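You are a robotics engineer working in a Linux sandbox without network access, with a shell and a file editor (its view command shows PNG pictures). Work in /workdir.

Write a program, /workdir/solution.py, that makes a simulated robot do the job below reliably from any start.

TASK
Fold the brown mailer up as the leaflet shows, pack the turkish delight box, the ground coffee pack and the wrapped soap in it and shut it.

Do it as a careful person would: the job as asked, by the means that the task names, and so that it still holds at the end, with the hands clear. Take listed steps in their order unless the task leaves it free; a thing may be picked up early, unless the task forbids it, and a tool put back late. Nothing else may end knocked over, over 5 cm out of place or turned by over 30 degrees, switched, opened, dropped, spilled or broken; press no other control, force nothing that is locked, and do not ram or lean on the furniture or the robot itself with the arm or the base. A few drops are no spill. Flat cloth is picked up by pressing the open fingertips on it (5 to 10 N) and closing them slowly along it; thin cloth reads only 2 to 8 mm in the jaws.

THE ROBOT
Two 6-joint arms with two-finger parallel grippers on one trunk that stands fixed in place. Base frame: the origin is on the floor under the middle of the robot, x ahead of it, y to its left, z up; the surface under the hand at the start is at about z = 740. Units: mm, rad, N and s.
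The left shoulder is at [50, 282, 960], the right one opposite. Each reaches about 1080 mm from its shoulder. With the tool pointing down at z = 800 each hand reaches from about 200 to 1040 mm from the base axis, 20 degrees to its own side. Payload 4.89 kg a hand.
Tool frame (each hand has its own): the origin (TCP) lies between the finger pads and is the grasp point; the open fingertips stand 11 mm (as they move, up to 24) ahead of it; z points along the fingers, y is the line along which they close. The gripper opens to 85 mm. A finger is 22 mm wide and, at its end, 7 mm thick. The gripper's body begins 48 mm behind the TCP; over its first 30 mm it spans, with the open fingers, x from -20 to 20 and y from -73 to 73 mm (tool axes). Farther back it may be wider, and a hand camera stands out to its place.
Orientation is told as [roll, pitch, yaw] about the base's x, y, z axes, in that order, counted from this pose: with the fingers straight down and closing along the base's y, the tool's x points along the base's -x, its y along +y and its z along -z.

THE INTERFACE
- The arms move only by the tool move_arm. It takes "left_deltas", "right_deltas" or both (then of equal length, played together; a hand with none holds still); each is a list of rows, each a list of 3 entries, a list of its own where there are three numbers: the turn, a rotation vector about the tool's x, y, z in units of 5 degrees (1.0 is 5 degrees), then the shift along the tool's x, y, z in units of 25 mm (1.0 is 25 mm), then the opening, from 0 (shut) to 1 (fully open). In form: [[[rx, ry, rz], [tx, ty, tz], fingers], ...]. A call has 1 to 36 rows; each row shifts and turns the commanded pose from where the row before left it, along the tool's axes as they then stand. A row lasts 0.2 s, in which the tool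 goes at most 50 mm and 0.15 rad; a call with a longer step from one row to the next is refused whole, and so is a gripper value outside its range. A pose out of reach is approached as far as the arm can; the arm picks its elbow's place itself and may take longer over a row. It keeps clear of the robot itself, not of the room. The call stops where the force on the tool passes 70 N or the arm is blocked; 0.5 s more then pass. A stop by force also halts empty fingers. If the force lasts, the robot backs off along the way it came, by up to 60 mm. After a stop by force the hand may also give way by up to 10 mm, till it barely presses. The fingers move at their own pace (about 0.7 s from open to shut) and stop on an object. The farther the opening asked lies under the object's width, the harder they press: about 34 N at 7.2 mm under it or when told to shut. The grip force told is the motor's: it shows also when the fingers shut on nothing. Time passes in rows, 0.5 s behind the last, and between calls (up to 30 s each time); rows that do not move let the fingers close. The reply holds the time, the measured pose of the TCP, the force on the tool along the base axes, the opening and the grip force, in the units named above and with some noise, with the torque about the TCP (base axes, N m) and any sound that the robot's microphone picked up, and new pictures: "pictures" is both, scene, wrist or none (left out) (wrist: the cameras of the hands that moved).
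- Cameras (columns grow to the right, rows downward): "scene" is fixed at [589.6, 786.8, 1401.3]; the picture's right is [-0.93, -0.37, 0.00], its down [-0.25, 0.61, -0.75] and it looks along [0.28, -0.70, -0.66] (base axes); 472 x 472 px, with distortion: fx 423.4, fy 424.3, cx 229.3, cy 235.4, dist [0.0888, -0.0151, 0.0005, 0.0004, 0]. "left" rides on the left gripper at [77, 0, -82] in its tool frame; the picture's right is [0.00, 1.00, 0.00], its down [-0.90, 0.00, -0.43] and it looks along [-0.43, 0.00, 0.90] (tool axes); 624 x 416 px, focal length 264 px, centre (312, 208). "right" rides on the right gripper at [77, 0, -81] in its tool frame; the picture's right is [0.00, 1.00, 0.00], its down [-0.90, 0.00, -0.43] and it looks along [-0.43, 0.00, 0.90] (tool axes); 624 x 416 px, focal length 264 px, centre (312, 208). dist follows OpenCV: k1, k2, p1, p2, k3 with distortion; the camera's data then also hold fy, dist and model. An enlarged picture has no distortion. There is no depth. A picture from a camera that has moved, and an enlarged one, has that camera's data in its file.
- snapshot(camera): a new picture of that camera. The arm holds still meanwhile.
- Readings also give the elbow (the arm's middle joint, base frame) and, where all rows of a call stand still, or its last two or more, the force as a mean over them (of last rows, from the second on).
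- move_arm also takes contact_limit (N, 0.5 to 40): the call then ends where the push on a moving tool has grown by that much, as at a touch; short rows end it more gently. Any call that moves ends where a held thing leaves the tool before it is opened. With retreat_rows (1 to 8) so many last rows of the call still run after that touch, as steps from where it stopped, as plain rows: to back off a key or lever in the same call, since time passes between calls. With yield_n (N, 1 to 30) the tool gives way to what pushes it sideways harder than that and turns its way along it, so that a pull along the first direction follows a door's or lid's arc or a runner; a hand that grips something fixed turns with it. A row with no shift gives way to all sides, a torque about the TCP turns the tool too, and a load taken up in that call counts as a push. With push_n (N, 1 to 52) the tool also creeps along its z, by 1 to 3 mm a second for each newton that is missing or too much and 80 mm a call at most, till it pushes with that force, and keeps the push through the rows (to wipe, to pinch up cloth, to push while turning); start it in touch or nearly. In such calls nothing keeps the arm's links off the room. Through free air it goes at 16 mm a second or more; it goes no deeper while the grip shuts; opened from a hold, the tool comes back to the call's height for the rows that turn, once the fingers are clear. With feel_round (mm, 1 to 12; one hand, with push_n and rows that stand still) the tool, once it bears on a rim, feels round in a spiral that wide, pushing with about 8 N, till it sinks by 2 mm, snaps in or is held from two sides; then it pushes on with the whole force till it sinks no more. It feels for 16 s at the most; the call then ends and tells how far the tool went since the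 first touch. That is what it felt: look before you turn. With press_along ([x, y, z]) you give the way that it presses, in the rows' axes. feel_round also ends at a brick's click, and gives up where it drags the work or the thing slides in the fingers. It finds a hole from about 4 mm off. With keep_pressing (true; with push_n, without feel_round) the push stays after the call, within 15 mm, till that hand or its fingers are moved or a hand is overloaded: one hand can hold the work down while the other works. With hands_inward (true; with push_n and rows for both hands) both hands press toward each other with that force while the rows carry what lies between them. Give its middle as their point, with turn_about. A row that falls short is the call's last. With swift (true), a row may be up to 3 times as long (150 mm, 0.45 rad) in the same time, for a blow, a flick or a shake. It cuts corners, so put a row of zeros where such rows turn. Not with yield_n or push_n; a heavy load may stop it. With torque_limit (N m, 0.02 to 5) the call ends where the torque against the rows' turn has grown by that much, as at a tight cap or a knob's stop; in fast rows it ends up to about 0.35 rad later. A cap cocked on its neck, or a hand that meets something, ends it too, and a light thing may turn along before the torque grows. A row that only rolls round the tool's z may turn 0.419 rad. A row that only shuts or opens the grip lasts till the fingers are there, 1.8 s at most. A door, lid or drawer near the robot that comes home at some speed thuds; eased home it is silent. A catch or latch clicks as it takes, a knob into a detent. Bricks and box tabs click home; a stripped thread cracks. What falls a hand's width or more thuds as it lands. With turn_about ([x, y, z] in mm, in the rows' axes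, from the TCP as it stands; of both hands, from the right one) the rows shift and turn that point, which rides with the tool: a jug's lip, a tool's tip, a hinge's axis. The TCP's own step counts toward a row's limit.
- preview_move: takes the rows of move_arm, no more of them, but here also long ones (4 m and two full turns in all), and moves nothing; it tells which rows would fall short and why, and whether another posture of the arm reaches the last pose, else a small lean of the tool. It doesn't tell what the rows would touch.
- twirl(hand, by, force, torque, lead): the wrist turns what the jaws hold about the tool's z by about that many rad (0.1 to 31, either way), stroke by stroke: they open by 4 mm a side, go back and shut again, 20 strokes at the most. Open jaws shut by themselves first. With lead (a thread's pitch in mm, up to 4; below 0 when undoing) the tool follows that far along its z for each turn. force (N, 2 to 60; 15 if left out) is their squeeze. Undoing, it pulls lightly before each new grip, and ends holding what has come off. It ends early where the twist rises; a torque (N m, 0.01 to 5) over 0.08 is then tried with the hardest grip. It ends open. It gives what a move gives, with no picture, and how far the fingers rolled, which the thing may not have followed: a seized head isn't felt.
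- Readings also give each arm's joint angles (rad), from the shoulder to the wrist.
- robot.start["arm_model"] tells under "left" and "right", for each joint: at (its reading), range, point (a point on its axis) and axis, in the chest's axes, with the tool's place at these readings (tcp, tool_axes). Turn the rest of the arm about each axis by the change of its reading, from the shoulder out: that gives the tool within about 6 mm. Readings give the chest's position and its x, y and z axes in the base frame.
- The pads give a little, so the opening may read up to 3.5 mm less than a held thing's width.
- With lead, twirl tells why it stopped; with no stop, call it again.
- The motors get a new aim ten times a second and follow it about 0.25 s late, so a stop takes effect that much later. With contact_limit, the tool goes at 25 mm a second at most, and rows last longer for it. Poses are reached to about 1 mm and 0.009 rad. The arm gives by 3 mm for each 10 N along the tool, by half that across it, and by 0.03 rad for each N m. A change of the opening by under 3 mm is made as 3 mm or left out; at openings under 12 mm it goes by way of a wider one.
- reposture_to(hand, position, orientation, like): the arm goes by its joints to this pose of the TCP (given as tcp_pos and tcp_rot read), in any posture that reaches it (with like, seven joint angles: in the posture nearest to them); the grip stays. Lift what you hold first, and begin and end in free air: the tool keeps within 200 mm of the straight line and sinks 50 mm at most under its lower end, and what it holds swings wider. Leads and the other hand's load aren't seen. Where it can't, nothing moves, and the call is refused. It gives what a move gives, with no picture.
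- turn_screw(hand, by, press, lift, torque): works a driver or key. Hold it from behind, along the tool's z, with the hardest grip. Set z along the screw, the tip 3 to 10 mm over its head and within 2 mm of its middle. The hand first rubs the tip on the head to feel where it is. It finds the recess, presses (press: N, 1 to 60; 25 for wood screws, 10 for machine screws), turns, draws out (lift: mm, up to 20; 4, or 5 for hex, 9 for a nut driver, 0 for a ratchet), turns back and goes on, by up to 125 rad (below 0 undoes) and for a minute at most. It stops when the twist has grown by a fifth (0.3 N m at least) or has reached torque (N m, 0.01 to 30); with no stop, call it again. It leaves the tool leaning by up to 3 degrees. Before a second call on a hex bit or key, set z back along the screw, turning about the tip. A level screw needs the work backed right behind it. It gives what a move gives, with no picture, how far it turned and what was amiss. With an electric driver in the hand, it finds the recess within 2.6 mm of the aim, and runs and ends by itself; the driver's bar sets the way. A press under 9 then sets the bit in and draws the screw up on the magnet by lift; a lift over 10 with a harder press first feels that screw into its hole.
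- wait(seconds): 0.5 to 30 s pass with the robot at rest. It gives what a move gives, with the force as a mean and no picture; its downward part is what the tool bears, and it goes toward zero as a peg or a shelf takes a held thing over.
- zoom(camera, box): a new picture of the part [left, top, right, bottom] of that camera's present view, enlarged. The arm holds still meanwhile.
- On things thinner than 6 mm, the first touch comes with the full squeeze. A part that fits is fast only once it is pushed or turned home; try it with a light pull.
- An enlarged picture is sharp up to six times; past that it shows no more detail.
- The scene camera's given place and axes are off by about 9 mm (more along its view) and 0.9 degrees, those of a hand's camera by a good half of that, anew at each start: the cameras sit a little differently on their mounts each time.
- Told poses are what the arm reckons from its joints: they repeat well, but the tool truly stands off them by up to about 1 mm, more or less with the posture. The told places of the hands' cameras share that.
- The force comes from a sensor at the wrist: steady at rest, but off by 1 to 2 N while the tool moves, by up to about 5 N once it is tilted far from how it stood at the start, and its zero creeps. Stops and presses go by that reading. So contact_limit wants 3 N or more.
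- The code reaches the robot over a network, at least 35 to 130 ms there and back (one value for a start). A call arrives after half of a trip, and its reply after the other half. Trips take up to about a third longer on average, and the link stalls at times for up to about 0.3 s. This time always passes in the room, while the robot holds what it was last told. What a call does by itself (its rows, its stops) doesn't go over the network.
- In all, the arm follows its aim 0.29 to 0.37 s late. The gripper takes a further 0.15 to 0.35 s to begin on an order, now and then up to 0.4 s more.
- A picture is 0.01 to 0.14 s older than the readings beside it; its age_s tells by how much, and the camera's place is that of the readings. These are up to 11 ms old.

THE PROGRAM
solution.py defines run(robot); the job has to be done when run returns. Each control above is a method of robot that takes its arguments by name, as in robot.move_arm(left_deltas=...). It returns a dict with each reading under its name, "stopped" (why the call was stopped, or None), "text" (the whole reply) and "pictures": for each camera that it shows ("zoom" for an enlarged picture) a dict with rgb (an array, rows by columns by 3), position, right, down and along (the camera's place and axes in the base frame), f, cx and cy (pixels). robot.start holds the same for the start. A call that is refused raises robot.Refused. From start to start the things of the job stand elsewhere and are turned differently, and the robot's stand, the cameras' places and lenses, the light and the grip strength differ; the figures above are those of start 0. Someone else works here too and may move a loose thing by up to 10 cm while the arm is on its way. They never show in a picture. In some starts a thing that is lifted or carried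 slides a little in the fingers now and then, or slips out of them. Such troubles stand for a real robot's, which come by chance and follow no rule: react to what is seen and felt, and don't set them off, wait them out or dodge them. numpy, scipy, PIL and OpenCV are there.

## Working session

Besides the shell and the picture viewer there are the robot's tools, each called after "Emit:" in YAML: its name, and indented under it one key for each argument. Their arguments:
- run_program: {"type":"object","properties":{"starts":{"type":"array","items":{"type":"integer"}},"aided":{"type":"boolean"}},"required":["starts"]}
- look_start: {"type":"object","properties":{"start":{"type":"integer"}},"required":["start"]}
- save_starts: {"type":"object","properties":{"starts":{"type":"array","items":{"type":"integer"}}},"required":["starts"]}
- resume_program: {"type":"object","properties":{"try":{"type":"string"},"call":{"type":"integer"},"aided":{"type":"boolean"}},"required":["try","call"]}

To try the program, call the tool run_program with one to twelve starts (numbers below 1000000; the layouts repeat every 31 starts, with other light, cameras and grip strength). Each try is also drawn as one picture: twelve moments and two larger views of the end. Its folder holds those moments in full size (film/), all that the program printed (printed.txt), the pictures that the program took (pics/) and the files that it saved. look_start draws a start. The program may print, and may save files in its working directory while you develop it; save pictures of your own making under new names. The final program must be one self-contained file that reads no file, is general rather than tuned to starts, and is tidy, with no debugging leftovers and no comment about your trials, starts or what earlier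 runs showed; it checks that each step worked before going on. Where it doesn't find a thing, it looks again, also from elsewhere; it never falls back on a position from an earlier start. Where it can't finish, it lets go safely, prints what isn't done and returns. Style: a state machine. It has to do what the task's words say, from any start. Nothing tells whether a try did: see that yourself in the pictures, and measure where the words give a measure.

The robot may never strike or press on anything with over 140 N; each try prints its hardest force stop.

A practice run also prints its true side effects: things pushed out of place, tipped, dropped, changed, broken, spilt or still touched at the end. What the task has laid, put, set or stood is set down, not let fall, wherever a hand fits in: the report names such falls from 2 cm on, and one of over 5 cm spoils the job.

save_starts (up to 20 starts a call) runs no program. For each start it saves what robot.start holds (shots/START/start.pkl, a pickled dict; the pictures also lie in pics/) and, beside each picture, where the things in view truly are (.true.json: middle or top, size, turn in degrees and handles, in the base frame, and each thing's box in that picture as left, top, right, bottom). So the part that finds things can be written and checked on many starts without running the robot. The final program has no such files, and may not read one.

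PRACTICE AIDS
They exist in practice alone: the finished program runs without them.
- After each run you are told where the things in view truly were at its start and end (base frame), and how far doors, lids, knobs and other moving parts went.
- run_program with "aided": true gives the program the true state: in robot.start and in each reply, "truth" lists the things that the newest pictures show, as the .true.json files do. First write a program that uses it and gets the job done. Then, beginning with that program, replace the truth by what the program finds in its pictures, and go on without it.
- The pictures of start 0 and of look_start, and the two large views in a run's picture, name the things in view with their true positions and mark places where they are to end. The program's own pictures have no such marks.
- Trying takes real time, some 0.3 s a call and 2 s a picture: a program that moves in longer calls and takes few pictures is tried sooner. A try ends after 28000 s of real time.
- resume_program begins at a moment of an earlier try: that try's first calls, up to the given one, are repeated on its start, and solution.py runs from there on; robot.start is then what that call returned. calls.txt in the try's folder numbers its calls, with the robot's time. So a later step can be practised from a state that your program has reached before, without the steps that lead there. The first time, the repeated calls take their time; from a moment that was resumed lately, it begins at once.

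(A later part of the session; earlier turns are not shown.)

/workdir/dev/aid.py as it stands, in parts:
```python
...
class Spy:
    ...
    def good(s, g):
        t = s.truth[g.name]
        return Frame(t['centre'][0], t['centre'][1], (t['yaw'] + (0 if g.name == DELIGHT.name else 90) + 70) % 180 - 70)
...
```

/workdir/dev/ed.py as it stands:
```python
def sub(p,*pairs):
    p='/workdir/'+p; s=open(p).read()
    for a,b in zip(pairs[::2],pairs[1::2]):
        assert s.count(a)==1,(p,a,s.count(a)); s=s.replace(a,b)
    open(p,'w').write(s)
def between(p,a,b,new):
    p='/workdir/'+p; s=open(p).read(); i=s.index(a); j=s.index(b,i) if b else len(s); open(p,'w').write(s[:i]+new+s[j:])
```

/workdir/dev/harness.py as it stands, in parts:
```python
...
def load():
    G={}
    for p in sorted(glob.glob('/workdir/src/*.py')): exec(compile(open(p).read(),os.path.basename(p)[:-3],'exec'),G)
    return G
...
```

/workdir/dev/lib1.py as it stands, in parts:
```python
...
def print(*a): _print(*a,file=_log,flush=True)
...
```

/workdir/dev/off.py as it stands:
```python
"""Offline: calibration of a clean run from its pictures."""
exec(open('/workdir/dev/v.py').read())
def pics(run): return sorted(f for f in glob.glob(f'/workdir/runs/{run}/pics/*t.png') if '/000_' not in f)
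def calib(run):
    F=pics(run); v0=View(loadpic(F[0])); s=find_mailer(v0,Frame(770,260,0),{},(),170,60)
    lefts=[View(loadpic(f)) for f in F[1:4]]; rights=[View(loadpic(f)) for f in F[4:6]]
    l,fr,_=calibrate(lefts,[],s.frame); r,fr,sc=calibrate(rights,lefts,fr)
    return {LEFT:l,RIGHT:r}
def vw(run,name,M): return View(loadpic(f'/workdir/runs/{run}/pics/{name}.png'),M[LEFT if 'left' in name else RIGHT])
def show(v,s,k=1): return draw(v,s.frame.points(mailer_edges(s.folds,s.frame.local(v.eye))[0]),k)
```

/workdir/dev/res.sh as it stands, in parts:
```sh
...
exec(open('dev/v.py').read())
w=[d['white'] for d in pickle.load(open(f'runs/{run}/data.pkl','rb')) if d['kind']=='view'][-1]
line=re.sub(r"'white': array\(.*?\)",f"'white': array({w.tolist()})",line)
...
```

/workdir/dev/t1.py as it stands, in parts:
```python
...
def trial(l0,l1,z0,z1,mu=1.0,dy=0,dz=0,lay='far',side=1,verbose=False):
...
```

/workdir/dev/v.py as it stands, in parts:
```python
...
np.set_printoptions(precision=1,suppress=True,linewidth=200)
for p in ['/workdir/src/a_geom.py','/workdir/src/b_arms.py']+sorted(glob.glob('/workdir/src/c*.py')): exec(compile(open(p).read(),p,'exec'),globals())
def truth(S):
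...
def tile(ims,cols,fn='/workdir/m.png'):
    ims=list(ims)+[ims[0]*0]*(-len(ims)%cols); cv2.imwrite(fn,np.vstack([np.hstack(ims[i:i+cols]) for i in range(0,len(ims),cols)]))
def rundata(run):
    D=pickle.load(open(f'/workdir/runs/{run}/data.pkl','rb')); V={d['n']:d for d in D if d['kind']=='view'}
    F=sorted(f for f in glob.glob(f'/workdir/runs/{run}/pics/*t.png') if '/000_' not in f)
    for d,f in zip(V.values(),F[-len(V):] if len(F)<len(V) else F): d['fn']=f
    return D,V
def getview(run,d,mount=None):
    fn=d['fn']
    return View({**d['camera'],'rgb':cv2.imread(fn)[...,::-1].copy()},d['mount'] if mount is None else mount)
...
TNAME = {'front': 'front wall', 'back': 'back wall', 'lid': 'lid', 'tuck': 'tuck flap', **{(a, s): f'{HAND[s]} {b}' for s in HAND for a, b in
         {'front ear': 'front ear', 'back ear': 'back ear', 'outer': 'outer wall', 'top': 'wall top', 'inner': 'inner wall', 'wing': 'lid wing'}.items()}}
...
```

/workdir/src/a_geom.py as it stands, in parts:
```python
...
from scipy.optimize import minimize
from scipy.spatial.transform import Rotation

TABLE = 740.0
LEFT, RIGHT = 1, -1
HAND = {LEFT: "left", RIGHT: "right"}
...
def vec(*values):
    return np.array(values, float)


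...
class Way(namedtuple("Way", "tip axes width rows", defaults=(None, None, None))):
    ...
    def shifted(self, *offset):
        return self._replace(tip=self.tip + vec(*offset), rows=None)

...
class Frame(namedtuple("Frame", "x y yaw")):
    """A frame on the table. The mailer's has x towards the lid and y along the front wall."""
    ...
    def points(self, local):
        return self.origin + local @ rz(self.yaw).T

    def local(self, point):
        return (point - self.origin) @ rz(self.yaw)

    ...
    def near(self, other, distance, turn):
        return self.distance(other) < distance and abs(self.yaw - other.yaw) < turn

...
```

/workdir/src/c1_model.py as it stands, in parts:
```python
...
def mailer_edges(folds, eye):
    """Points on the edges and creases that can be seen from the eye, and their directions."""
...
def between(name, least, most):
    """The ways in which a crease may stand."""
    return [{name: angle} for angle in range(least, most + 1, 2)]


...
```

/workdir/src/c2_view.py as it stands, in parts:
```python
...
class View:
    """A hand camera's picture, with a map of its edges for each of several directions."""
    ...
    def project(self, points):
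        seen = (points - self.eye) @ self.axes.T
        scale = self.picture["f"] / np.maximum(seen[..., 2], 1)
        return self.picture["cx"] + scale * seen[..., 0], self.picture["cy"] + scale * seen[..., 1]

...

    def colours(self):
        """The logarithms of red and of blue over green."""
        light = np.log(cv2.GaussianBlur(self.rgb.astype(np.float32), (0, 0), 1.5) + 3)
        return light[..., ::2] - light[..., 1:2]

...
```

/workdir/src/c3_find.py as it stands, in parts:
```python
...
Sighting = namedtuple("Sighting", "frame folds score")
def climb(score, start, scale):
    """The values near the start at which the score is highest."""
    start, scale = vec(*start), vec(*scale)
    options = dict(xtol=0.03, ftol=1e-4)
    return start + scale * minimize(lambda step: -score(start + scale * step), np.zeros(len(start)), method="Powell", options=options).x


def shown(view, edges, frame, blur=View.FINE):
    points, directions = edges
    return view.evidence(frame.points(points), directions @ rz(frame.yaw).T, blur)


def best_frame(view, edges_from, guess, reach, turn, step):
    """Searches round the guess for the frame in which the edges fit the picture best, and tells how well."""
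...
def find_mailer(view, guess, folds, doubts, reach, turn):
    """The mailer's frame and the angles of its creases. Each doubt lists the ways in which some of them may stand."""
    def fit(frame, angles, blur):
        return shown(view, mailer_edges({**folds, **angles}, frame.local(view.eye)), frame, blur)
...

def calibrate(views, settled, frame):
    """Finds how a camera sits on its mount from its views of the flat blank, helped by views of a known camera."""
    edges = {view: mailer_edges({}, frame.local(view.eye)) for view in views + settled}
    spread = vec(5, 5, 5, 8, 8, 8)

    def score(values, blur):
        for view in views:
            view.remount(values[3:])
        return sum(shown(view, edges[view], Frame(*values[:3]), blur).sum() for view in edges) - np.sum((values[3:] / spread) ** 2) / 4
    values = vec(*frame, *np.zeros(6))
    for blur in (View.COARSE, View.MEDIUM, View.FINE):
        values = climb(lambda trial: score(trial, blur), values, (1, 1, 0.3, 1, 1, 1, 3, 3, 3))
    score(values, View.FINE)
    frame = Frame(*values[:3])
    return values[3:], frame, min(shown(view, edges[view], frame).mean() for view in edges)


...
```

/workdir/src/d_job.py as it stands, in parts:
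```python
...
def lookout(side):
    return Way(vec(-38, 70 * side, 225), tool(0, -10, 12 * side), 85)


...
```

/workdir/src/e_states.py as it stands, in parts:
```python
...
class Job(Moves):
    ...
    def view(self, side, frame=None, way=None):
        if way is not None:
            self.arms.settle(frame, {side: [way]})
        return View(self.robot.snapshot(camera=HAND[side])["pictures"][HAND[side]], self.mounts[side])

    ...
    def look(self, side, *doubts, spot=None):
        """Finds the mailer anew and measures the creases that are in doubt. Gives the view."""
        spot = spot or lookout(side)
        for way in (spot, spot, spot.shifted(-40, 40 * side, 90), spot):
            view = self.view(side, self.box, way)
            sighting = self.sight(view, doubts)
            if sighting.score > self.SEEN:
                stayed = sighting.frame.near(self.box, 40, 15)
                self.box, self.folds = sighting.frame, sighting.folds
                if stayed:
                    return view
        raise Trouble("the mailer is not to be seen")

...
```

View /workdir/m.png

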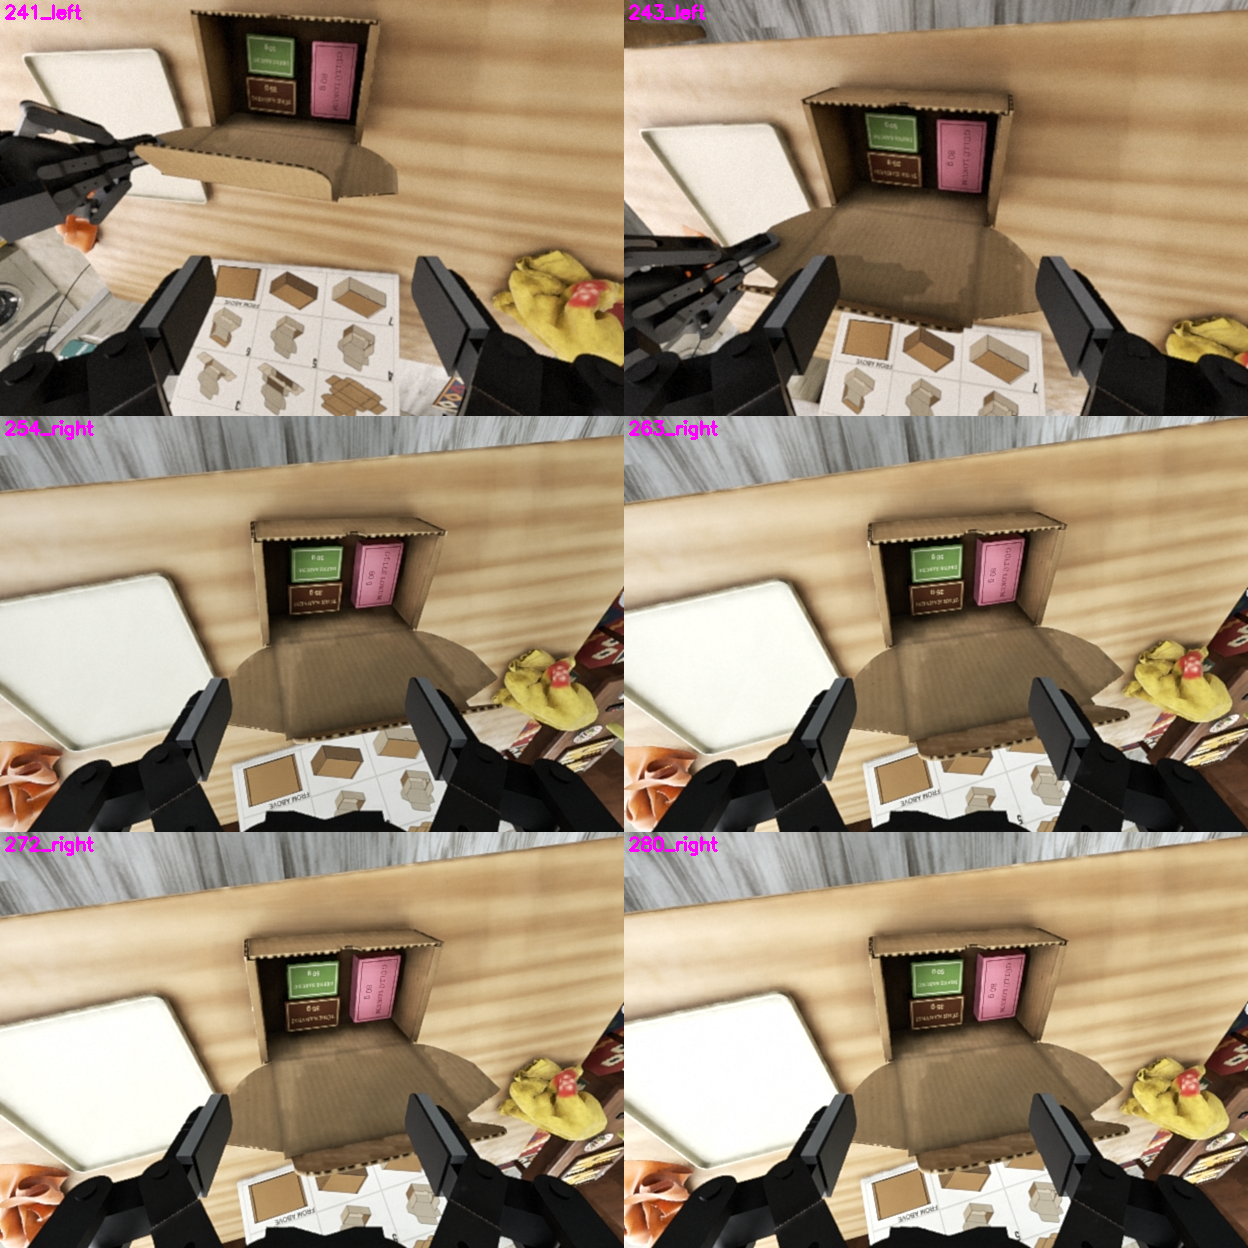

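```bash
cd /workdir && ls -d runs/*/data.pkl | wc -l && ls -d runs/02[3-6]*/data.pkl | tr '\n' ' ' | sed 's/runs\///g; s/\/data.pkl//g'; cat > dev/ev_d.py <<'P'
"""Margins of the choice among the doubts, for several weightings."""
exec(open('/workdir/dev/off.py').read())
from scipy.spatial import cKDTree
import os
from multiprocessing import Pool
def w_plain(px): return np.ones(len(px))
def w_hard(r): return lambda px: 1/cKDTree(px).query_ball_point(px,r,return_length=True)
def w_soft(r,k=8):
    def f(px):
        d=cKDTree(px).query(px,k)[0]; return 1/np.clip(1-d/r,0,1).sum(1)
    return f
W={'plain':w_plain,'hard5':w_hard(5),'soft6':w_soft(6),'soft9':w_soft(9,12),'soft13':w_soft(13,20)}
def cases():
    for p in sorted(glob.glob('/workdir/runs/02[3-6]*/data.pkl')):
        run=p.split('/')[-2]; D,V=rundata(run); seen=set()
        for d in D:
            if d['kind']=='mailer' and d['doubts'] and d['reach']<50 and 'fn' in V[d['n']]:
                yield run,d,V[d['n']]
def one(c):
    run,d,vd=c; v=getview(run,vd); folds=d['folds']; fr=best_frame(v,lambda eye: mailer_edges(folds,eye),Frame(*d['guess']),12,5,6)[1]
    if not fr.near(Frame(*vd['frame']),8,3): return []
    out=[]; ang={}
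    for options in d['doubts']:
        keys=list(options[0]); k=keys[0]
        if k[0]=='wing': options=between(k,-10,90)
        t=vd['truth'][TNAME[k]]['now']
        if TNAME[k] not in vd['fresh']: t=d['got'][1][k]
        S={m:[] for m in W}
        for o in options:
            e=mailer_edges({**folds,**ang,**o},fr.local(v.eye)); ev=shown(v,e,fr,View.MEDIUM); px=np.c_[v.project(fr.points(e[0]))]
            for m in W: S[m].append(ev@W[m](px))
        a=np.array([o[k] for o in options]); good=np.abs(a-t)<=8; bad=np.abs(a-t)>15
        if good.any() and bad.any():
            out.append((run,d['n'],str(k),t,a,{m:np.array(s) for m,s in S.items()}))
        if good.any(): ang.update(options[np.flatnonzero(good)[np.argmax(np.array(S['plain'])[good])]])
    return out
if __name__=='__main__':
    C=list(cases()); print(len(C),flush=True)
    with Pool(2) as p: R=sum(p.map(one,C,4),[])
    pickle.dump(R,open('/tmp/evd.pkl','wb'))
P
cd dev && time OMP_NUM_THREADS=1 OPENBLAS_NUM_THREADS=1 python3 ev_d.py; cat > ev_r.py <<'P'
import pickle,numpy as np,collections
R=pickle.load(open('/tmp/evd.pkl','rb')); G=collections.defaultdict(list)
for run,n,k,t,a,S in R: G[k.replace(', 1)',')').replace(', -1)',')')+(' hi' if t>60 else ' lo')].append((run,n,t,a,S))
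for k,L in G.items():
    print(f'{k:22s} n={len(L):3d}',end=' ')
    for m in L[0][4]:
        r=[]
        for run,n,t,a,S in L:
            s=S[m]; base=np.median(s); g=s[np.abs(a-t)<=8].max()-base; b=s[np.abs(a-t)>15].max()-base; r.append(b/max(g,1e-6))
        r=np.array(r); print(f'| {m} wrong {int((r>1).sum()):2d} med {np.median(r):.2f} p90 {np.percentile(r,90):.2f}',end=' ')
    print()
P
python3 ev_r.py
```

```text
51
023_start1 023_start10 023_start15 023_start2 023_start4 023_start5 023_start6 023_start7 023_start8 023_start9 024_start11 024_start12 024_start13 024_start14 024_start15 024_start16 024_start17 024_start18 024_start7 024_start8 025_start12 025_start16 025_start17 025_start18 025_start19 025_start21 025_start22 025_start23 026_start18 026_start19 026_start21 026_start24 026_start25 026_start26 026_start27 026_start28 026_start29 026_start30 296
back lo                n= 33 | plain wrong  0 med 0.15 p90 0.24 | hard5 wrong  0 med 0.21 p90 0.29 | soft6 wrong  0 med 0.24 p90 0.31 | soft9 wrong  0 med 0.27 p90 0.33 | soft13 wrong  0 med 0.28 p90 0.34 
back hi                n= 98 | plain wrong  0 med -0.17 p90 0.12 | hard5 wrong  0 med -0.05 p90 0.13 | soft6 wrong  0 med -0.11 p90 0.14 | soft9 wrong  0 med -0.10 p90 0.14 | soft13 wrong  0 med -0.09 p90 0.15 
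front hi               n= 33 | plain wrong  0 med 0.23 p90 0.39 | hard5 wrong  0 med 0.57 p90 0.69 | soft6 wrong  0 med 0.43 p90 0.50 | soft9 wrong  0 med 0.36 p90 0.41 | soft13 wrong  0 med 0.23 p90 0.35 
('front ear') hi       n= 65 | plain wrong  5 med 0.52 p90 0.95 | hard5 wrong 10 med 0.33 p90 1.18 | soft6 wrong  8 med 0.43 p90 1.11 | soft9 wrong  4 med 0.40 p90 0.92 | soft13 wrong  1 med 0.38 p90 0.81 
('back ear') hi        n= 65 | plain wrong  0 med 0.64 p90 0.84 | hard5 wrong  6 med 0.28 p90 0.94 | soft6 wrong  4 med 0.33 p90 0.82 | soft9 wrong  1 med 0.35 p90 0.80 | soft13 wrong  0 med 0.38 p90 0.80 
lid lo                 n= 65 | plain wrong  0 med 0.10 p90 0.21 | hard5 wrong  0 med 0.07 p90 0.17 | soft6 wrong  0 med 0.06 p90 0.13 | soft9 wrong  0 med 0.05 p90 0.14 | soft13 wrong  0 med 0.05 p90 0.17 
('wing') lo            n= 62 | plain wrong  8 med 0.64 p90 1.09 | hard5 wrong  0 med 0.14 p90 0.27 | soft6 wrong  0 med 0.18 p90 0.27 | soft9 wrong  0 med 0.17 p90 0.25 | soft13 wrong  0 med 0.16 p90 0.25 
tuck lo                n= 31 | plain wrong  2 med 0.61 p90 0.84 | hard5 wrong  2 med 0.66 p90 0.97 | soft6 wrong  2 med 0.61 p90 0.86 | soft9 wrong  2 med 0.62 p90 0.88 | soft13 wrong  3 med 0.68 p90 1.00 
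lid hi                 n= 30 | plain wrong  0 med 0.43 p90 0.52 | hard5 wrong  4 med 0.80 p90 1.07 | soft6 wrong  0 med 0.63 p90 0.72 | soft9 wrong  1 med 0.75 p90 0.88 | soft13 wrong  3 med 0.84 p90 0.99 
('outer') hi           n=  2 | plain wrong  0 med 0.34 p90 0.34 | hard5 wrong  2 med 1.37 p90 1.49 | soft6 wrong  0 med 0.90 p90 0.92 | soft9 wrong  0 med 0.97 p90 0.99 | soft13 wrong  2 med 1.11 p90 1.14 
('outer') lo           n=  3 | plain wrong  0 med 0.51 p90 0.66 | hard5 wrong  0 med 0.46 p90 0.51 | soft6 wrong  0 med 0.34 p90 0.53 | soft9 wrong  0 med 0.35 p90 0.54 | soft13 wrong  0 med 0.37 p90 0.53 
('wing') hi            n=  2 | plain wrong  0 med 0.40 p90 0.41 | hard5 wrong  0 med 0.65 p90 0.68 | soft6 wrong  0 med 0.80 p90 0.83 | soft9 wrong  0 med 0.80 p90 0.82 | soft13 wrong  2 med 1.12 p90 1.15 
real	1m44.953s
user	3m24.755s
sys	0m2.347s
```

```bash
cd /workdir/dev && python3 - <<'P'
s=open('ev_d.py').read()
s=s.replace("W={'plain':w_plain,'hard5':w_hard(5),'soft6':w_soft(6),'soft9':w_soft(9,12),'soft13':w_soft(13,20)}",
"W={'plain':w_plain,'soft9':w_soft(9,12),'soft13':w_soft(13,20),'s9^.5':lambda p:w_soft(9,12)(p)**.5,'s13^.7':lambda p:w_soft(13,20)(p)**.7,'s20':w_soft(20,32)}")
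open('ev_d.py','w').write(s)
P
OMP_NUM_THREADS=1 OPENBLAS_NUM_THREADS=1 python3 ev_d.py; cat > ev_r.py <<'P'
import pickle,numpy as np,collections
R=pickle.load(open('/tmp/evd.pkl','rb')); G=collections.defaultdict(list)
for run,n,k,t,a,S in R: G[k.replace(', 1)',')').replace(', -1)',')')+(' hi' if t>60 and k!='tuck' else ' lo')].append((run,n,t,a,S))
for k,L in G.items():
    print(f'{k:17s} n={len(L):3d}',end=' '); worst=[]
    for m in L[0][4]:
        r=[]
        for run,n,t,a,S in L:
            good,bad=np.abs(a-t)<=8,np.abs(a-t)>15
            if 'ear' in k: good,bad=a>=70,a<68
            if 'tuck' in k: good,bad=a>=46,a<45
            s=S[m]; base=np.median(s); g=s[good].max()-base; b=s[bad].max()-base; r.append(b/max(g,1e-6))
        r=np.array(r); print(f'| {m} {int((r>1).sum())} {np.median(r):.2f} {np.percentile(r,90):.2f} {r.max():.2f}',end=' '); worst.append(L[r.argmax()][:3])
    print(worst[0],worst[2])
P
python3 ev_r.py
```

```text
296
back lo           n= 33 | plain 0 0.15 0.24 0.29 | soft9 0 0.27 0.33 0.42 | soft13 0 0.28 0.34 0.43 | s9^.5 0 0.19 0.25 0.35 | s13^.7 0 0.22 0.28 0.38 | s20 0 0.28 0.34 0.43 ('025_start12', 57, 27.0) ('023_start1', 59, 27.3)
back hi           n= 98 | plain 0 -0.17 0.12 0.20 | soft9 0 -0.10 0.14 0.25 | soft13 0 -0.09 0.15 0.26 | s9^.5 0 -0.12 0.13 0.23 | s13^.7 0 -0.10 0.15 0.25 | s20 0 -0.06 0.17 0.27 ('023_start1', 76, 92.2) ('023_start1', 76, 92.2)
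front hi          n= 33 | plain 0 0.23 0.39 0.53 | soft9 0 0.36 0.41 0.44 | soft13 0 0.23 0.35 0.43 | s9^.5 0 0.27 0.32 0.41 | s13^.7 0 0.22 0.33 0.35 | s20 0 0.17 0.26 0.32 ('026_start26', 112, 93.0) ('023_start4', 105, 92.1)
('front ear') hi  n= 65 | plain 3 0.52 0.87 1.15 | soft9 0 0.35 0.66 0.84 | soft13 1 0.37 0.68 1.08 | s9^.5 1 0.43 0.67 1.09 | s13^.7 1 0.39 0.62 1.12 | s20 1 0.38 0.67 1.08 ('023_start9', 174, 86.8) ('023_start4', 169, 84.0)
('back ear') hi   n= 65 | plain 0 0.51 0.74 0.87 | soft9 0 0.32 0.53 0.60 | soft13 0 0.36 0.54 0.68 | s9^.5 0 0.43 0.56 0.65 | s13^.7 0 0.42 0.59 0.68 | s20 0 0.39 0.57 0.70 ('026_start26', 144, np.float64(83.05935384361065)) ('023_start5', 183, np.float64(92.2975216689333))
lid lo            n= 65 | plain 0 0.10 0.21 0.67 | soft9 0 0.05 0.14 0.65 | soft13 0 0.05 0.17 0.69 | s9^.5 0 0.06 0.12 0.62 | s13^.7 0 0.05 0.14 0.62 | s20 0 0.04 0.15 0.75 ('025_start19', 447, 21.7) ('025_start19', 433, 21.7)
('wing') lo       n= 62 | plain 8 0.64 1.09 1.41 | soft9 0 0.17 0.25 0.42 | soft13 0 0.16 0.25 0.44 | s9^.5 0 0.32 0.53 0.63 | s13^.7 0 0.23 0.38 0.46 | s20 0 0.16 0.27 0.43 ('025_start16', 354, 1.2) ('026_start27', 366, 1.3)
tuck lo           n= 31 | plain 2 0.61 0.84 2.06 | soft9 2 0.62 0.88 2.44 | soft13 3 0.68 1.00 2.51 | s9^.5 2 0.57 0.83 2.29 | s13^.7 2 0.65 0.94 2.39 | s20 7 0.80 1.59 2.93 ('023_start10', 359, 58.6) ('023_start10', 359, 58.6)
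lid hi            n= 30 | plain 0 0.43 0.52 0.65 | soft9 1 0.75 0.88 1.05 | soft13 3 0.84 0.99 1.14 | s9^.5 0 0.53 0.61 0.64 | s13^.7 0 0.66 0.76 0.81 | s20 4 0.84 1.03 1.18 ('024_start8', 406, 91.0) ('026_start28', 396, 91.0)
('outer') hi      n=  2 | plain 0 0.34 0.34 0.34 | soft9 0 0.97 0.99 1.00 | soft13 2 1.11 1.14 1.14 | s9^.5 0 0.52 0.53 0.53 | s13^.7 0 0.73 0.75 0.75 | s20 2 1.12 1.12 1.12 ('023_start8', 208, np.float64(89.02473924535985)) ('023_start8', 208, np.float64(89.02473924535985))
('outer') lo      n=  3 | plain 0 0.51 0.66 0.70 | soft9 0 0.35 0.54 0.58 | soft13 0 0.37 0.53 0.57 | s9^.5 0 0.38 0.59 0.64 | s13^.7 0 0.31 0.55 0.61 | s20 0 0.42 0.55 0.58 ('026_start19', 221, np.float64(5.8752034473431864)) ('026_start19', 221, np.float64(5.8752034473431864))
('wing') hi       n=  2 | plain 0 0.40 0.41 0.41 | soft9 0 0.80 0.82 0.82 | soft13 2 1.12 1.15 1.16 | s9^.5 0 0.76 0.78 0.79 | s13^.7 2 1.03 1.03 1.03 | s20 2 1.76 1.89 1.92 ('025_start19', 433, 79.0) ('025_start19', 433, 79.0)
```

```bash
cd /workdir/dev && python3 - <<'P'
exec(open('off.py').read())
R=pickle.load(open('/tmp/evd.pkl','rb')); ims=[]
for key,lim in (('tuck',45),('front ear',68)):
    L=[]
    for run,n,k,t,a,S in R:
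        if key in k:
            s=S['s9^.5']; base=np.median(s); L.append(((s[a<lim].max()-base)/(s[a>=lim].max()-base),run,n,k,t,a[a<lim][s[a<lim].argmax()],a[a>=lim][s[a>=lim].argmax()],s[a>=lim].max()-base))
    L.sort(reverse=True)
    for l in L[:7]: print([round(x,2) if isinstance(x,float) else x for x in l])
    for l in L[:2]:
        D,V=rundata(l[1]); d=[d for d in D if d['kind']=='mailer' and d['n']==l[2]][0]; v=getview(l[1],V[l[2]])
        ims.append(show(v,Sighting(Frame(*d['got'][0]),d['got'][1],0),1))
tile(ims,2)
P
```

```text
[np.float64(2.29), '023_start10', 359, 'tuck', 58.6, np.int64(18), np.int64(52), np.float64(2.56)]
[np.float64(1.28), '023_start2', 359, 'tuck', 57.1, np.int64(44), np.int64(54), np.float64(3.04)]
[np.float64(0.86), '025_start22', 457, 'tuck', 58.1, np.int64(12), np.int64(60), np.float64(8.48)]
[np.float64(0.83), '023_start5', 373, 'tuck', 59.1, np.int64(20), np.int64(56), np.float64(3.32)]
[np.float64(0.83), '023_start1', 357, 'tuck', 58.1, np.int64(22), np.int64(56), np.float64(2.5)]
[np.float64(0.8), '025_start16', 371, 'tuck', 58.3, np.int64(16), np.int64(60), np.float64(8.67)]
[np.float64(0.77), '023_start9', 362, 'tuck', 59.2, np.int64(24), np.int64(56), np.float64(4.42)]
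[np.float64(1.09), '023_start10', 169, "('front ear', -1)", 85.1, np.int64(1), np.int64(81), np.float64(1.08)]
[np.float64(0.83), '023_start9', 174, "('front ear', -1)", 86.8, np.int64(-3), np.int64(83), np.float64(1.04)]
[np.float64(0.76), '023_start8', 175, "('front ear', -1)", 86.0, np.int64(-1), np.int64(93), np.float64(0.98)]
[np.float64(0.75), '023_start4', 169, "('front ear', -1)", 84.0, np.int64(55), np.int64(89), np.float64(0.76)]
[np.float64(0.73), '023_start5', 183, "('front ear', -1)", 85.8, np.int64(-1), np.int64(81), np.float64(1.09)]
[np.float64(0.68), '023_start7', 169, "('front ear', -1)", 85.2, np.int64(67), np.int64(93), np.float64(1.09)]
[np.float64(0.67), '023_start2', 169, "('front ear', -1)", 86.9, np.int64(-1), np.int64(83), np.float64(1.46)]
```

View /workdir/m.png

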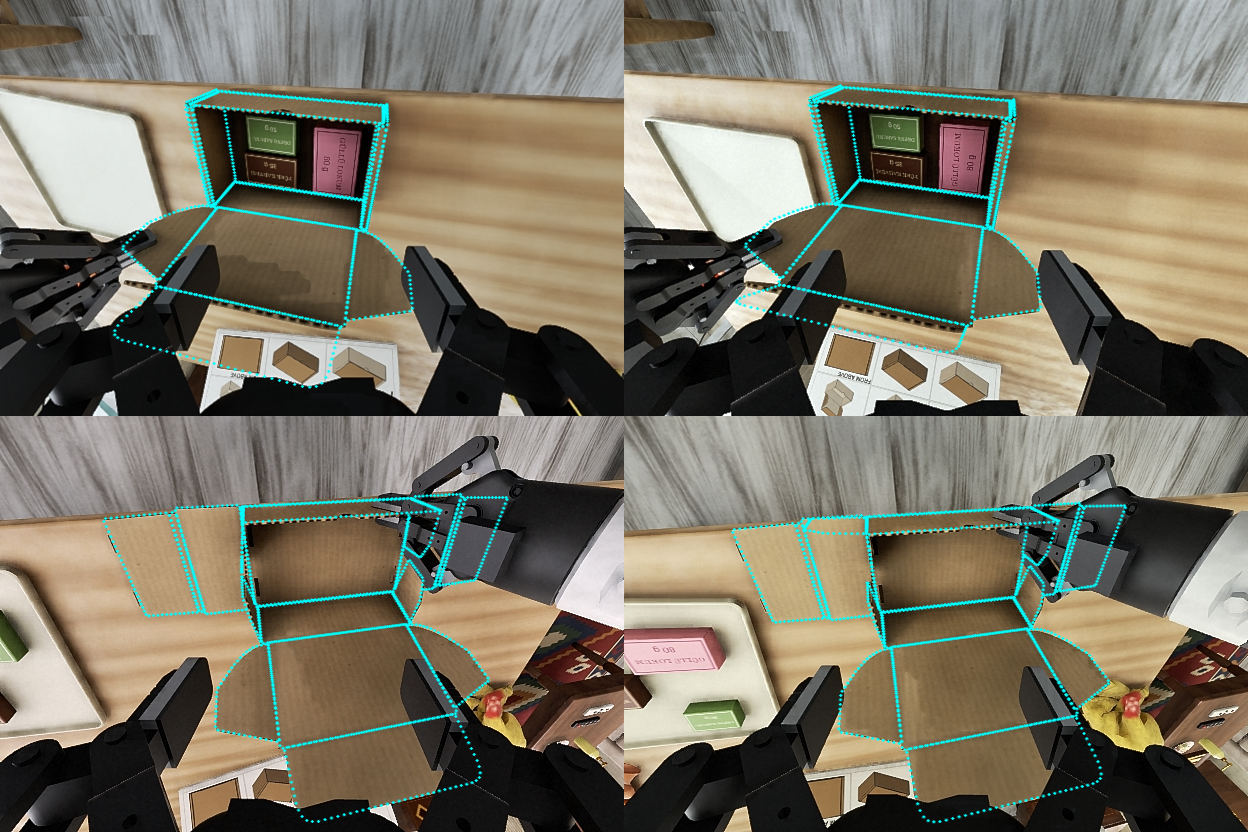

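```bash
cd /workdir/dev && sed -i "s/^for run,n,k,t,a,S in R: G/for run,n,k,t,a,S in [r for r in R if r[0]>'024']: G/" ev_r.py && python3 ev_r.py | cut -c1-200 && python3 - <<'P'
exec(open('off.py').read())
R=pickle.load(open('/tmp/evd.pkl','rb')); ims=[]
for run,n,k,t,a,S in R:
    if k=='tuck' and run in('025_start22','025_start16'):
        print(np.c_[a,S['plain']-np.median(S['plain']),S['soft9']-np.median(S['soft9'])][::2].T)
        D,V=rundata(run); d=[d for d in D if d['kind']=='mailer' and d['n']==n][0]; v=getview(run,V[n])
        for tk in (58,14): ims.append(show(v,Sighting(Frame(*d['got'][0]),{**d['got'][1],'tuck':tk},0),2)[:500,200:900])
tile(ims,2)
P
```

```text
back lo           n= 23 | plain 0 0.14 0.24 0.29 | soft9 0 0.27 0.32 0.42 | soft13 0 0.28 0.32 0.42 | s9^.5 0 0.20 0.25 0.35 | s13^.7 0 0.23 0.28 0.38 | s20 0 0.28 0.33 0.43 ('025_start12', 57, 27.0) 
back hi           n= 69 | plain 0 -0.31 0.11 0.15 | soft9 0 -0.12 0.14 0.21 | soft13 0 -0.09 0.15 0.22 | s9^.5 0 -0.22 0.13 0.19 | s13^.7 0 -0.15 0.14 0.21 | s20 0 -0.05 0.15 0.23 ('024_start18', 76, 
front hi          n= 23 | plain 0 0.24 0.39 0.53 | soft9 0 0.30 0.40 0.44 | soft13 0 0.22 0.35 0.39 | s9^.5 0 0.27 0.32 0.39 | s13^.7 0 0.22 0.32 0.34 | s20 0 0.17 0.25 0.32 ('026_start26', 112, 93.0)
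('front ear') hi  n= 46 | plain 0 0.48 0.57 0.69 | soft9 0 0.32 0.41 0.65 | soft13 0 0.34 0.42 0.68 | s9^.5 0 0.39 0.49 0.65 | s13^.7 0 0.37 0.46 0.68 | s20 0 0.36 0.44 0.64 ('026_start19', 158, 85.5)
('back ear') hi   n= 46 | plain 0 0.52 0.76 0.87 | soft9 0 0.29 0.37 0.47 | soft13 0 0.33 0.41 0.52 | s9^.5 0 0.32 0.51 0.56 | s13^.7 0 0.34 0.48 0.51 | s20 0 0.41 0.55 0.63 ('026_start26', 144, np.fl
lid lo            n= 47 | plain 0 0.10 0.21 0.67 | soft9 0 0.05 0.16 0.65 | soft13 0 0.05 0.19 0.69 | s9^.5 0 0.05 0.14 0.62 | s13^.7 0 0.05 0.15 0.62 | s20 0 0.04 0.17 0.75 ('025_start19', 447, 21.7)
('wing') lo       n= 44 | plain 5 0.67 1.00 1.41 | soft9 0 0.17 0.25 0.42 | soft13 0 0.16 0.25 0.44 | s9^.5 0 0.33 0.46 0.60 | s13^.7 0 0.24 0.34 0.42 | s20 0 0.17 0.27 0.43 ('025_start16', 354, 1.2) 
tuck lo           n= 22 | plain 0 0.61 0.80 0.85 | soft9 0 0.59 0.78 0.88 | soft13 0 0.62 0.82 0.92 | s9^.5 0 0.53 0.72 0.86 | s13^.7 0 0.58 0.77 0.90 | s20 0 0.66 0.87 0.98 ('026_start27', 363, 58.2)
lid hi            n= 21 | plain 0 0.43 0.52 0.65 | soft9 1 0.76 0.95 1.05 | soft13 3 0.86 1.02 1.14 | s9^.5 0 0.55 0.63 0.64 | s13^.7 0 0.67 0.77 0.81 | s20 4 0.86 1.04 1.18 ('024_start8', 406, 91.0) 
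('wing') hi       n=  2 | plain 0 0.40 0.41 0.41 | soft9 0 0.80 0.82 0.82 | soft13 2 1.12 1.15 1.16 | s9^.5 0 0.76 0.78 0.79 | s13^.7 2 1.03 1.03 1.03 | s20 2 1.76 1.89 1.92 ('025_start19', 433, 79.0)
('outer') lo      n=  2 | plain 0 0.60 0.68 0.70 | soft9 0 0.44 0.55 0.58 | soft13 0 0.42 0.54 0.57 | s9^.5 0 0.51 0.62 0.64 | s13^.7 0 0.46 0.58 0.61 | s20 0 0.42 0.55 0.58 ('026_start19', 221, np.fl
[[ 0.   4.   8.  12.  16.  20.  24.  28.  32.  36.  40.  44.  48.  52.  56.  60.  64.  68.  72.  76.  80.  84.  88. ]
 [ 1.5  0.3 -1.   1.3  8.9  1.9 -5.  -0.  -0.8  6.5  5.4 -0.5  0.  -1.1  1.4 12.2  7.5  1.4 -0.2 -3.  -5.8 -6.3 -4.6]
 [ 1.2  0.5 -0.3  1.   5.4  1.2 -2.8  0.4 -0.1  0.6  0.6 -0.5 -0.1 -0.6  0.7  6.3  3.8  0.6  0.1 -0.7 -1.1 -1.  -1. ]]
[[ 0.   4.   8.  12.  16.  20.  24.  28.  32.  36.  40.  44.  48.  52.  56.  60.  64.  68.  72.  76.  80.  84.  88. ]
 [ 1.5  0.4  2.3  9.7  5.4 -3.  -0.1  2.4 -1.5  8.5  5.  -0.4 -0.6 -1.7 -0.6 11.7  8.5  2.4 -0.4 -2.9 -5.  -4.  -8.5]
 [ 0.8  0.1  1.1  5.5  3.  -2.  -0.1  1.5 -0.5  0.9  0.9 -0.4 -0.  -0.7 -0.   6.3  4.2  1.1  0.1 -0.5 -0.6 -0.4 -0.5]]
```

View /workdir/m.png

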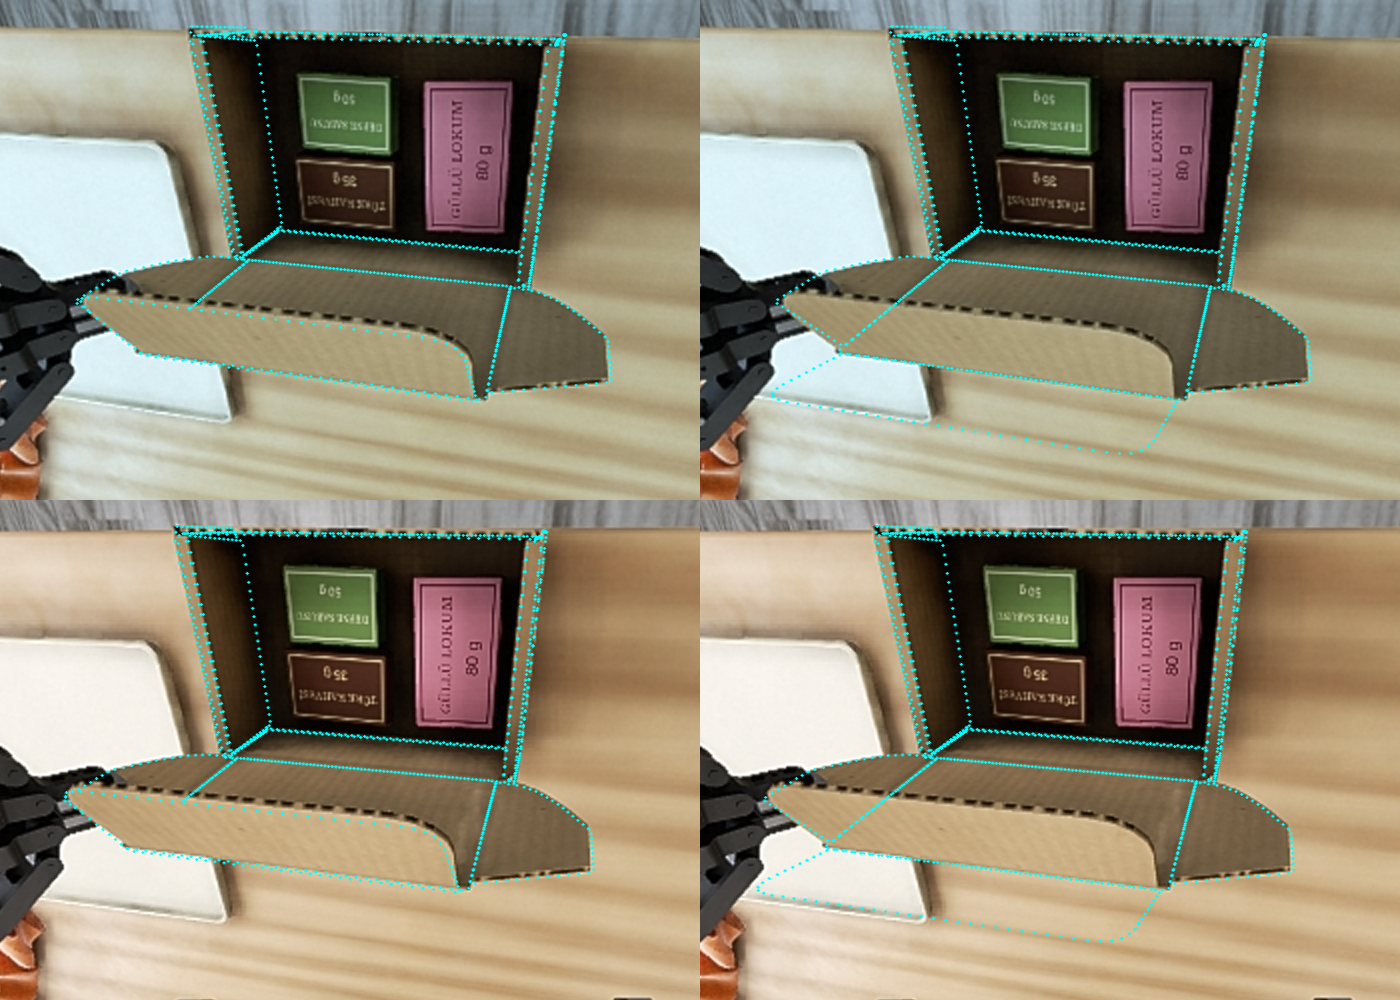

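```bash
cd /workdir && python3 - <<'P'
exec(open('dev/ed.py').read())
sub('src/a_geom.py','''from scipy.spatial.transform import Rotation
''','''from scipy.spatial import cKDTree
from scipy.spatial.transform import Rotation
''')
sub('src/c2_view.py','''    def colours(self):''','''    def thinned(self, points):
        """Weights that keep edges which fall together in the picture from counting many times over."""
        pixels = np.column_stack(self.project(points))
        gaps = cKDTree(pixels).query(pixels, 12)[0]
        return np.clip(1 - gaps / 9, 0, 1).sum(1) ** -0.6

    def colours(self):''')
between('src/c3_find.py','''    def fit(frame, angles, blur):''','''def calibrate''','''    def fit(frame, angles):
        return shown(view, mailer_edges({**folds, **angles}, frame.local(view.eye)), frame)

    def rough_fit(option):
        edges = mailer_edges({**folds, **angles, **option}, frame.local(view.eye))
        return shown(view, edges, frame, View.MEDIUM) @ view.thinned(frame.points(edges[0]))
    frame = best_frame(view, lambda eye: mailer_edges(folds, eye), guess, reach, turn, 6)[1]
    angles = {}
    for options in doubts:
        angles.update(max(options, key=rough_fit))
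    values = climb(lambda trial: fit(Frame(*trial[:3]), dict(zip(angles, trial[3:]))).sum(),
                   (*frame, *angles.values()), (1, 1, 0.4, *np.ones(len(angles))))
    frame, angles = Frame(*values[:3]), dict(zip(angles, values[3:]))
    return Sighting(frame, {**folds, **angles}, fit(frame, angles).mean())


''')
sub('src/e_states.py','''        spot = spot or lookout(side)
''','''        spot = (spot or lookout(side)).shifted(-8 * self.failures, 0, 12 * self.failures)
''')
P
python3 - <<'P'
exec(open('dev/off.py').read())
run='031_start33'; M=calib(run)
for n in ('106_left','123_left','141_left'):
    v=vw(run,n,M); side=LEFT
    folds={'back':91,'front':90,('front ear',1):85,('back ear',1):85,('front ear',-1):-37,('back ear',-1):-37}
    ears=[between((name, side), -45, -21) + between((name, side), 21, 105) for name in ('front ear','back ear')]
    s=find_mailer(v,Frame(739,315,0),folds,(between('back',70,100),*ears),12,5); print(n,vec(*s.frame),{k:round(x) for k,x in s.folds.items()},round(s.score,3))
run='031_start35'; M=calib(run)
for n in ('243_left','254_right','263_right','272_right','280_right'):
    v=vw(run,n,M); side=LEFT if 'left' in n else RIGHT
    folds={'back':89,'front':90,'tuck':58,('wing',-1):8,**{(k,s):90 for k in('front ear','back ear','outer','top','inner') for s in HAND}}
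    s=find_mailer(v,Frame(700,175,0),folds,(between('lid',-14,34),between(('wing',side),-10,90)),30,10); print(n,vec(*s.frame),round(s.folds['lid']),round(s.folds['wing',side]),round(s.score,3))
run='028_start24'; D,V=rundata(run)
for d in D:
    if d['kind']=='mailer' and d['n']>650 and d['doubts']:
        v=getview(run,V[d['n']]); s=find_mailer(v,Frame(*d['guess']),d['folds'],d['doubts'],12,5); print(d['n'],[(k,round(s.folds[k]),V[d['n']]['truth'][TNAME[k]]['now']) for o in d['doubts'] for k in o[0]])
P
```

```text
106_left [737.6 311.9  -0.4] {'back': 80, 'front': 90, ('front ear', 1): 83, ('back ear', 1): 86, ('front ear', -1): -37, ('back ear', -1): -37} 0.129
123_left [738.5 312.7   0.3] {'back': 80, 'front': 90, ('front ear', 1): 83, ('back ear', 1): 86, ('front ear', -1): -37, ('back ear', -1): -37} 0.122
141_left [738.6 313.    0.9] {'back': 80, 'front': 90, ('front ear', 1): 84, ('back ear', 1): 89, ('front ear', -1): -37, ('back ear', -1): -37} 0.124
243_left [696.7 171.   -3.5] -14 14 0.114
254_right [699.1 174.2  -5.6] -2 -5 0.129
263_right [700.  173.9  -5.5] 0 -5 0.135
272_right [700.3 174.2  -5.4] 1 -5 0.138
280_right [699.8 174.3  -5.2] -1 -4 0.135
660 [('lid', 4, 0.3), (('wing', -1), 27, 34.2)]
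674 [('lid', -1, 0.3), (('wing', -1), 31, 30.8)]
685 [('lid', -1, -0.7), (('wing', 1), 31, 29.9)]
710 [('lid', 26, 23.6), ('tuck', 61, 59.6)]
713 [('lid', 26, 23.6), (('wing', -1), 90, 79.6)]
724 [('lid', 26, 23.5), (('wing', 1), 88, 80.1)]
762 [('lid', 93, 91.0), ('tuck', 89, 88.6)]
```

```bash
cd /workdir && python3 - <<'P'
exec(open('dev/off.py').read())
run='031_start35'; M=calib(run); ims=[]
folds={'back':89,'front':90,'tuck':58,'lid':-2,('wing',-1):8,**{(k,s):90 for k in('front ear','back ear','outer','top','inner') for s in HAND}}
v=vw(run,'241_left',M); s=find_mailer(v,Frame(700,175,0),folds,(between('tuck',0,90),),30,10); print(vec(*s.frame),s.folds['tuck'],s.score); ims.append(show(v,s,2)[:600,200:950])
s2=find_mailer(v,Frame(700,175,0),folds,(between('lid',-20,34),between('tuck',0,90)),30,10); print(vec(*s2.frame),s2.folds['tuck'],s2.folds['lid'],s2.score); ims.append(show(v,s2,2)[:600,200:950])
v=vw(run,'243_left',M); folds=s.folds
s=find_mailer(v,s.frame,folds,(between('lid',-14,34),between(('wing',1),-10,50)),12,5); print(vec(*s.frame),s.folds,s.score); ims.append(show(v,s,2)[120:720,200:950])
for tk in (50,54,58,62,66):
  print(tk,' '.join(f"{a}:{(lambda e: shown(v,e,s.frame,View.MEDIUM)@v.thinned(s.frame.points(e[0])))(mailer_edges({**folds,'lid':a,'tuck':tk},s.frame.local(v.eye))):.1f}" for a in range(-20,8,2)))
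ims.append(show(v,s._replace(folds={**folds,'lid':-4}),2)[120:720,200:950])
tile(ims,2)
P
```

```text
[697.1 172.2  -3.4] 57.411058939429076 0.12754205
[696.1 172.3  -3.3] 61.21901757569538 -3.508973246834227 0.13304397
[696.7 171.   -3.6] {'back': 89, 'front': 90, 'tuck': np.float64(57.411058939429076), 'lid': np.float64(-13.654848822063396), ('wing', -1): 8, ('front ear', 1): 90, ('front ear', -1): 90, ('back ear', 1): 90, ('back ear', -1): 90, ('outer', 1): 90, ('outer', -1): 90, ('top', 1): 90, ('top', -1): 90, ('inner', 1): 90, ('inner', -1): 90, ('wing', 1): np.float64(13.909830059920736)} 0.114634275
50 -20:32.9 -18:36.2 -16:40.3 -14:42.5 -12:41.3 -10:39.2 -8:37.0 -6:37.2 -4:37.1 -2:35.0 0:36.2 2:31.3 4:27.5 6:26.1
54 -20:33.9 -18:37.2 -16:40.0 -14:41.1 -12:41.1 -10:38.2 -8:36.8 -6:37.3 -4:36.0 -2:38.3 0:35.5 2:30.6 4:27.6 6:26.4
58 -20:34.3 -18:36.3 -16:39.1 -14:41.0 -12:39.9 -10:38.0 -8:36.8 -6:36.3 -4:39.4 -2:37.6 0:34.4 2:30.5 4:27.5 6:26.9
62 -20:33.6 -18:36.3 -16:38.4 -14:39.9 -12:39.8 -10:37.4 -8:36.4 -6:40.0 -4:38.2 -2:36.9 0:34.1 2:30.0 4:28.1 6:26.2
66 -20:33.6 -18:34.9 -16:37.7 -14:39.6 -12:38.6 -10:37.7 -8:40.0 -6:37.8 -4:38.0 -2:36.5 0:32.9 2:30.4 4:27.5 6:26.5
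```

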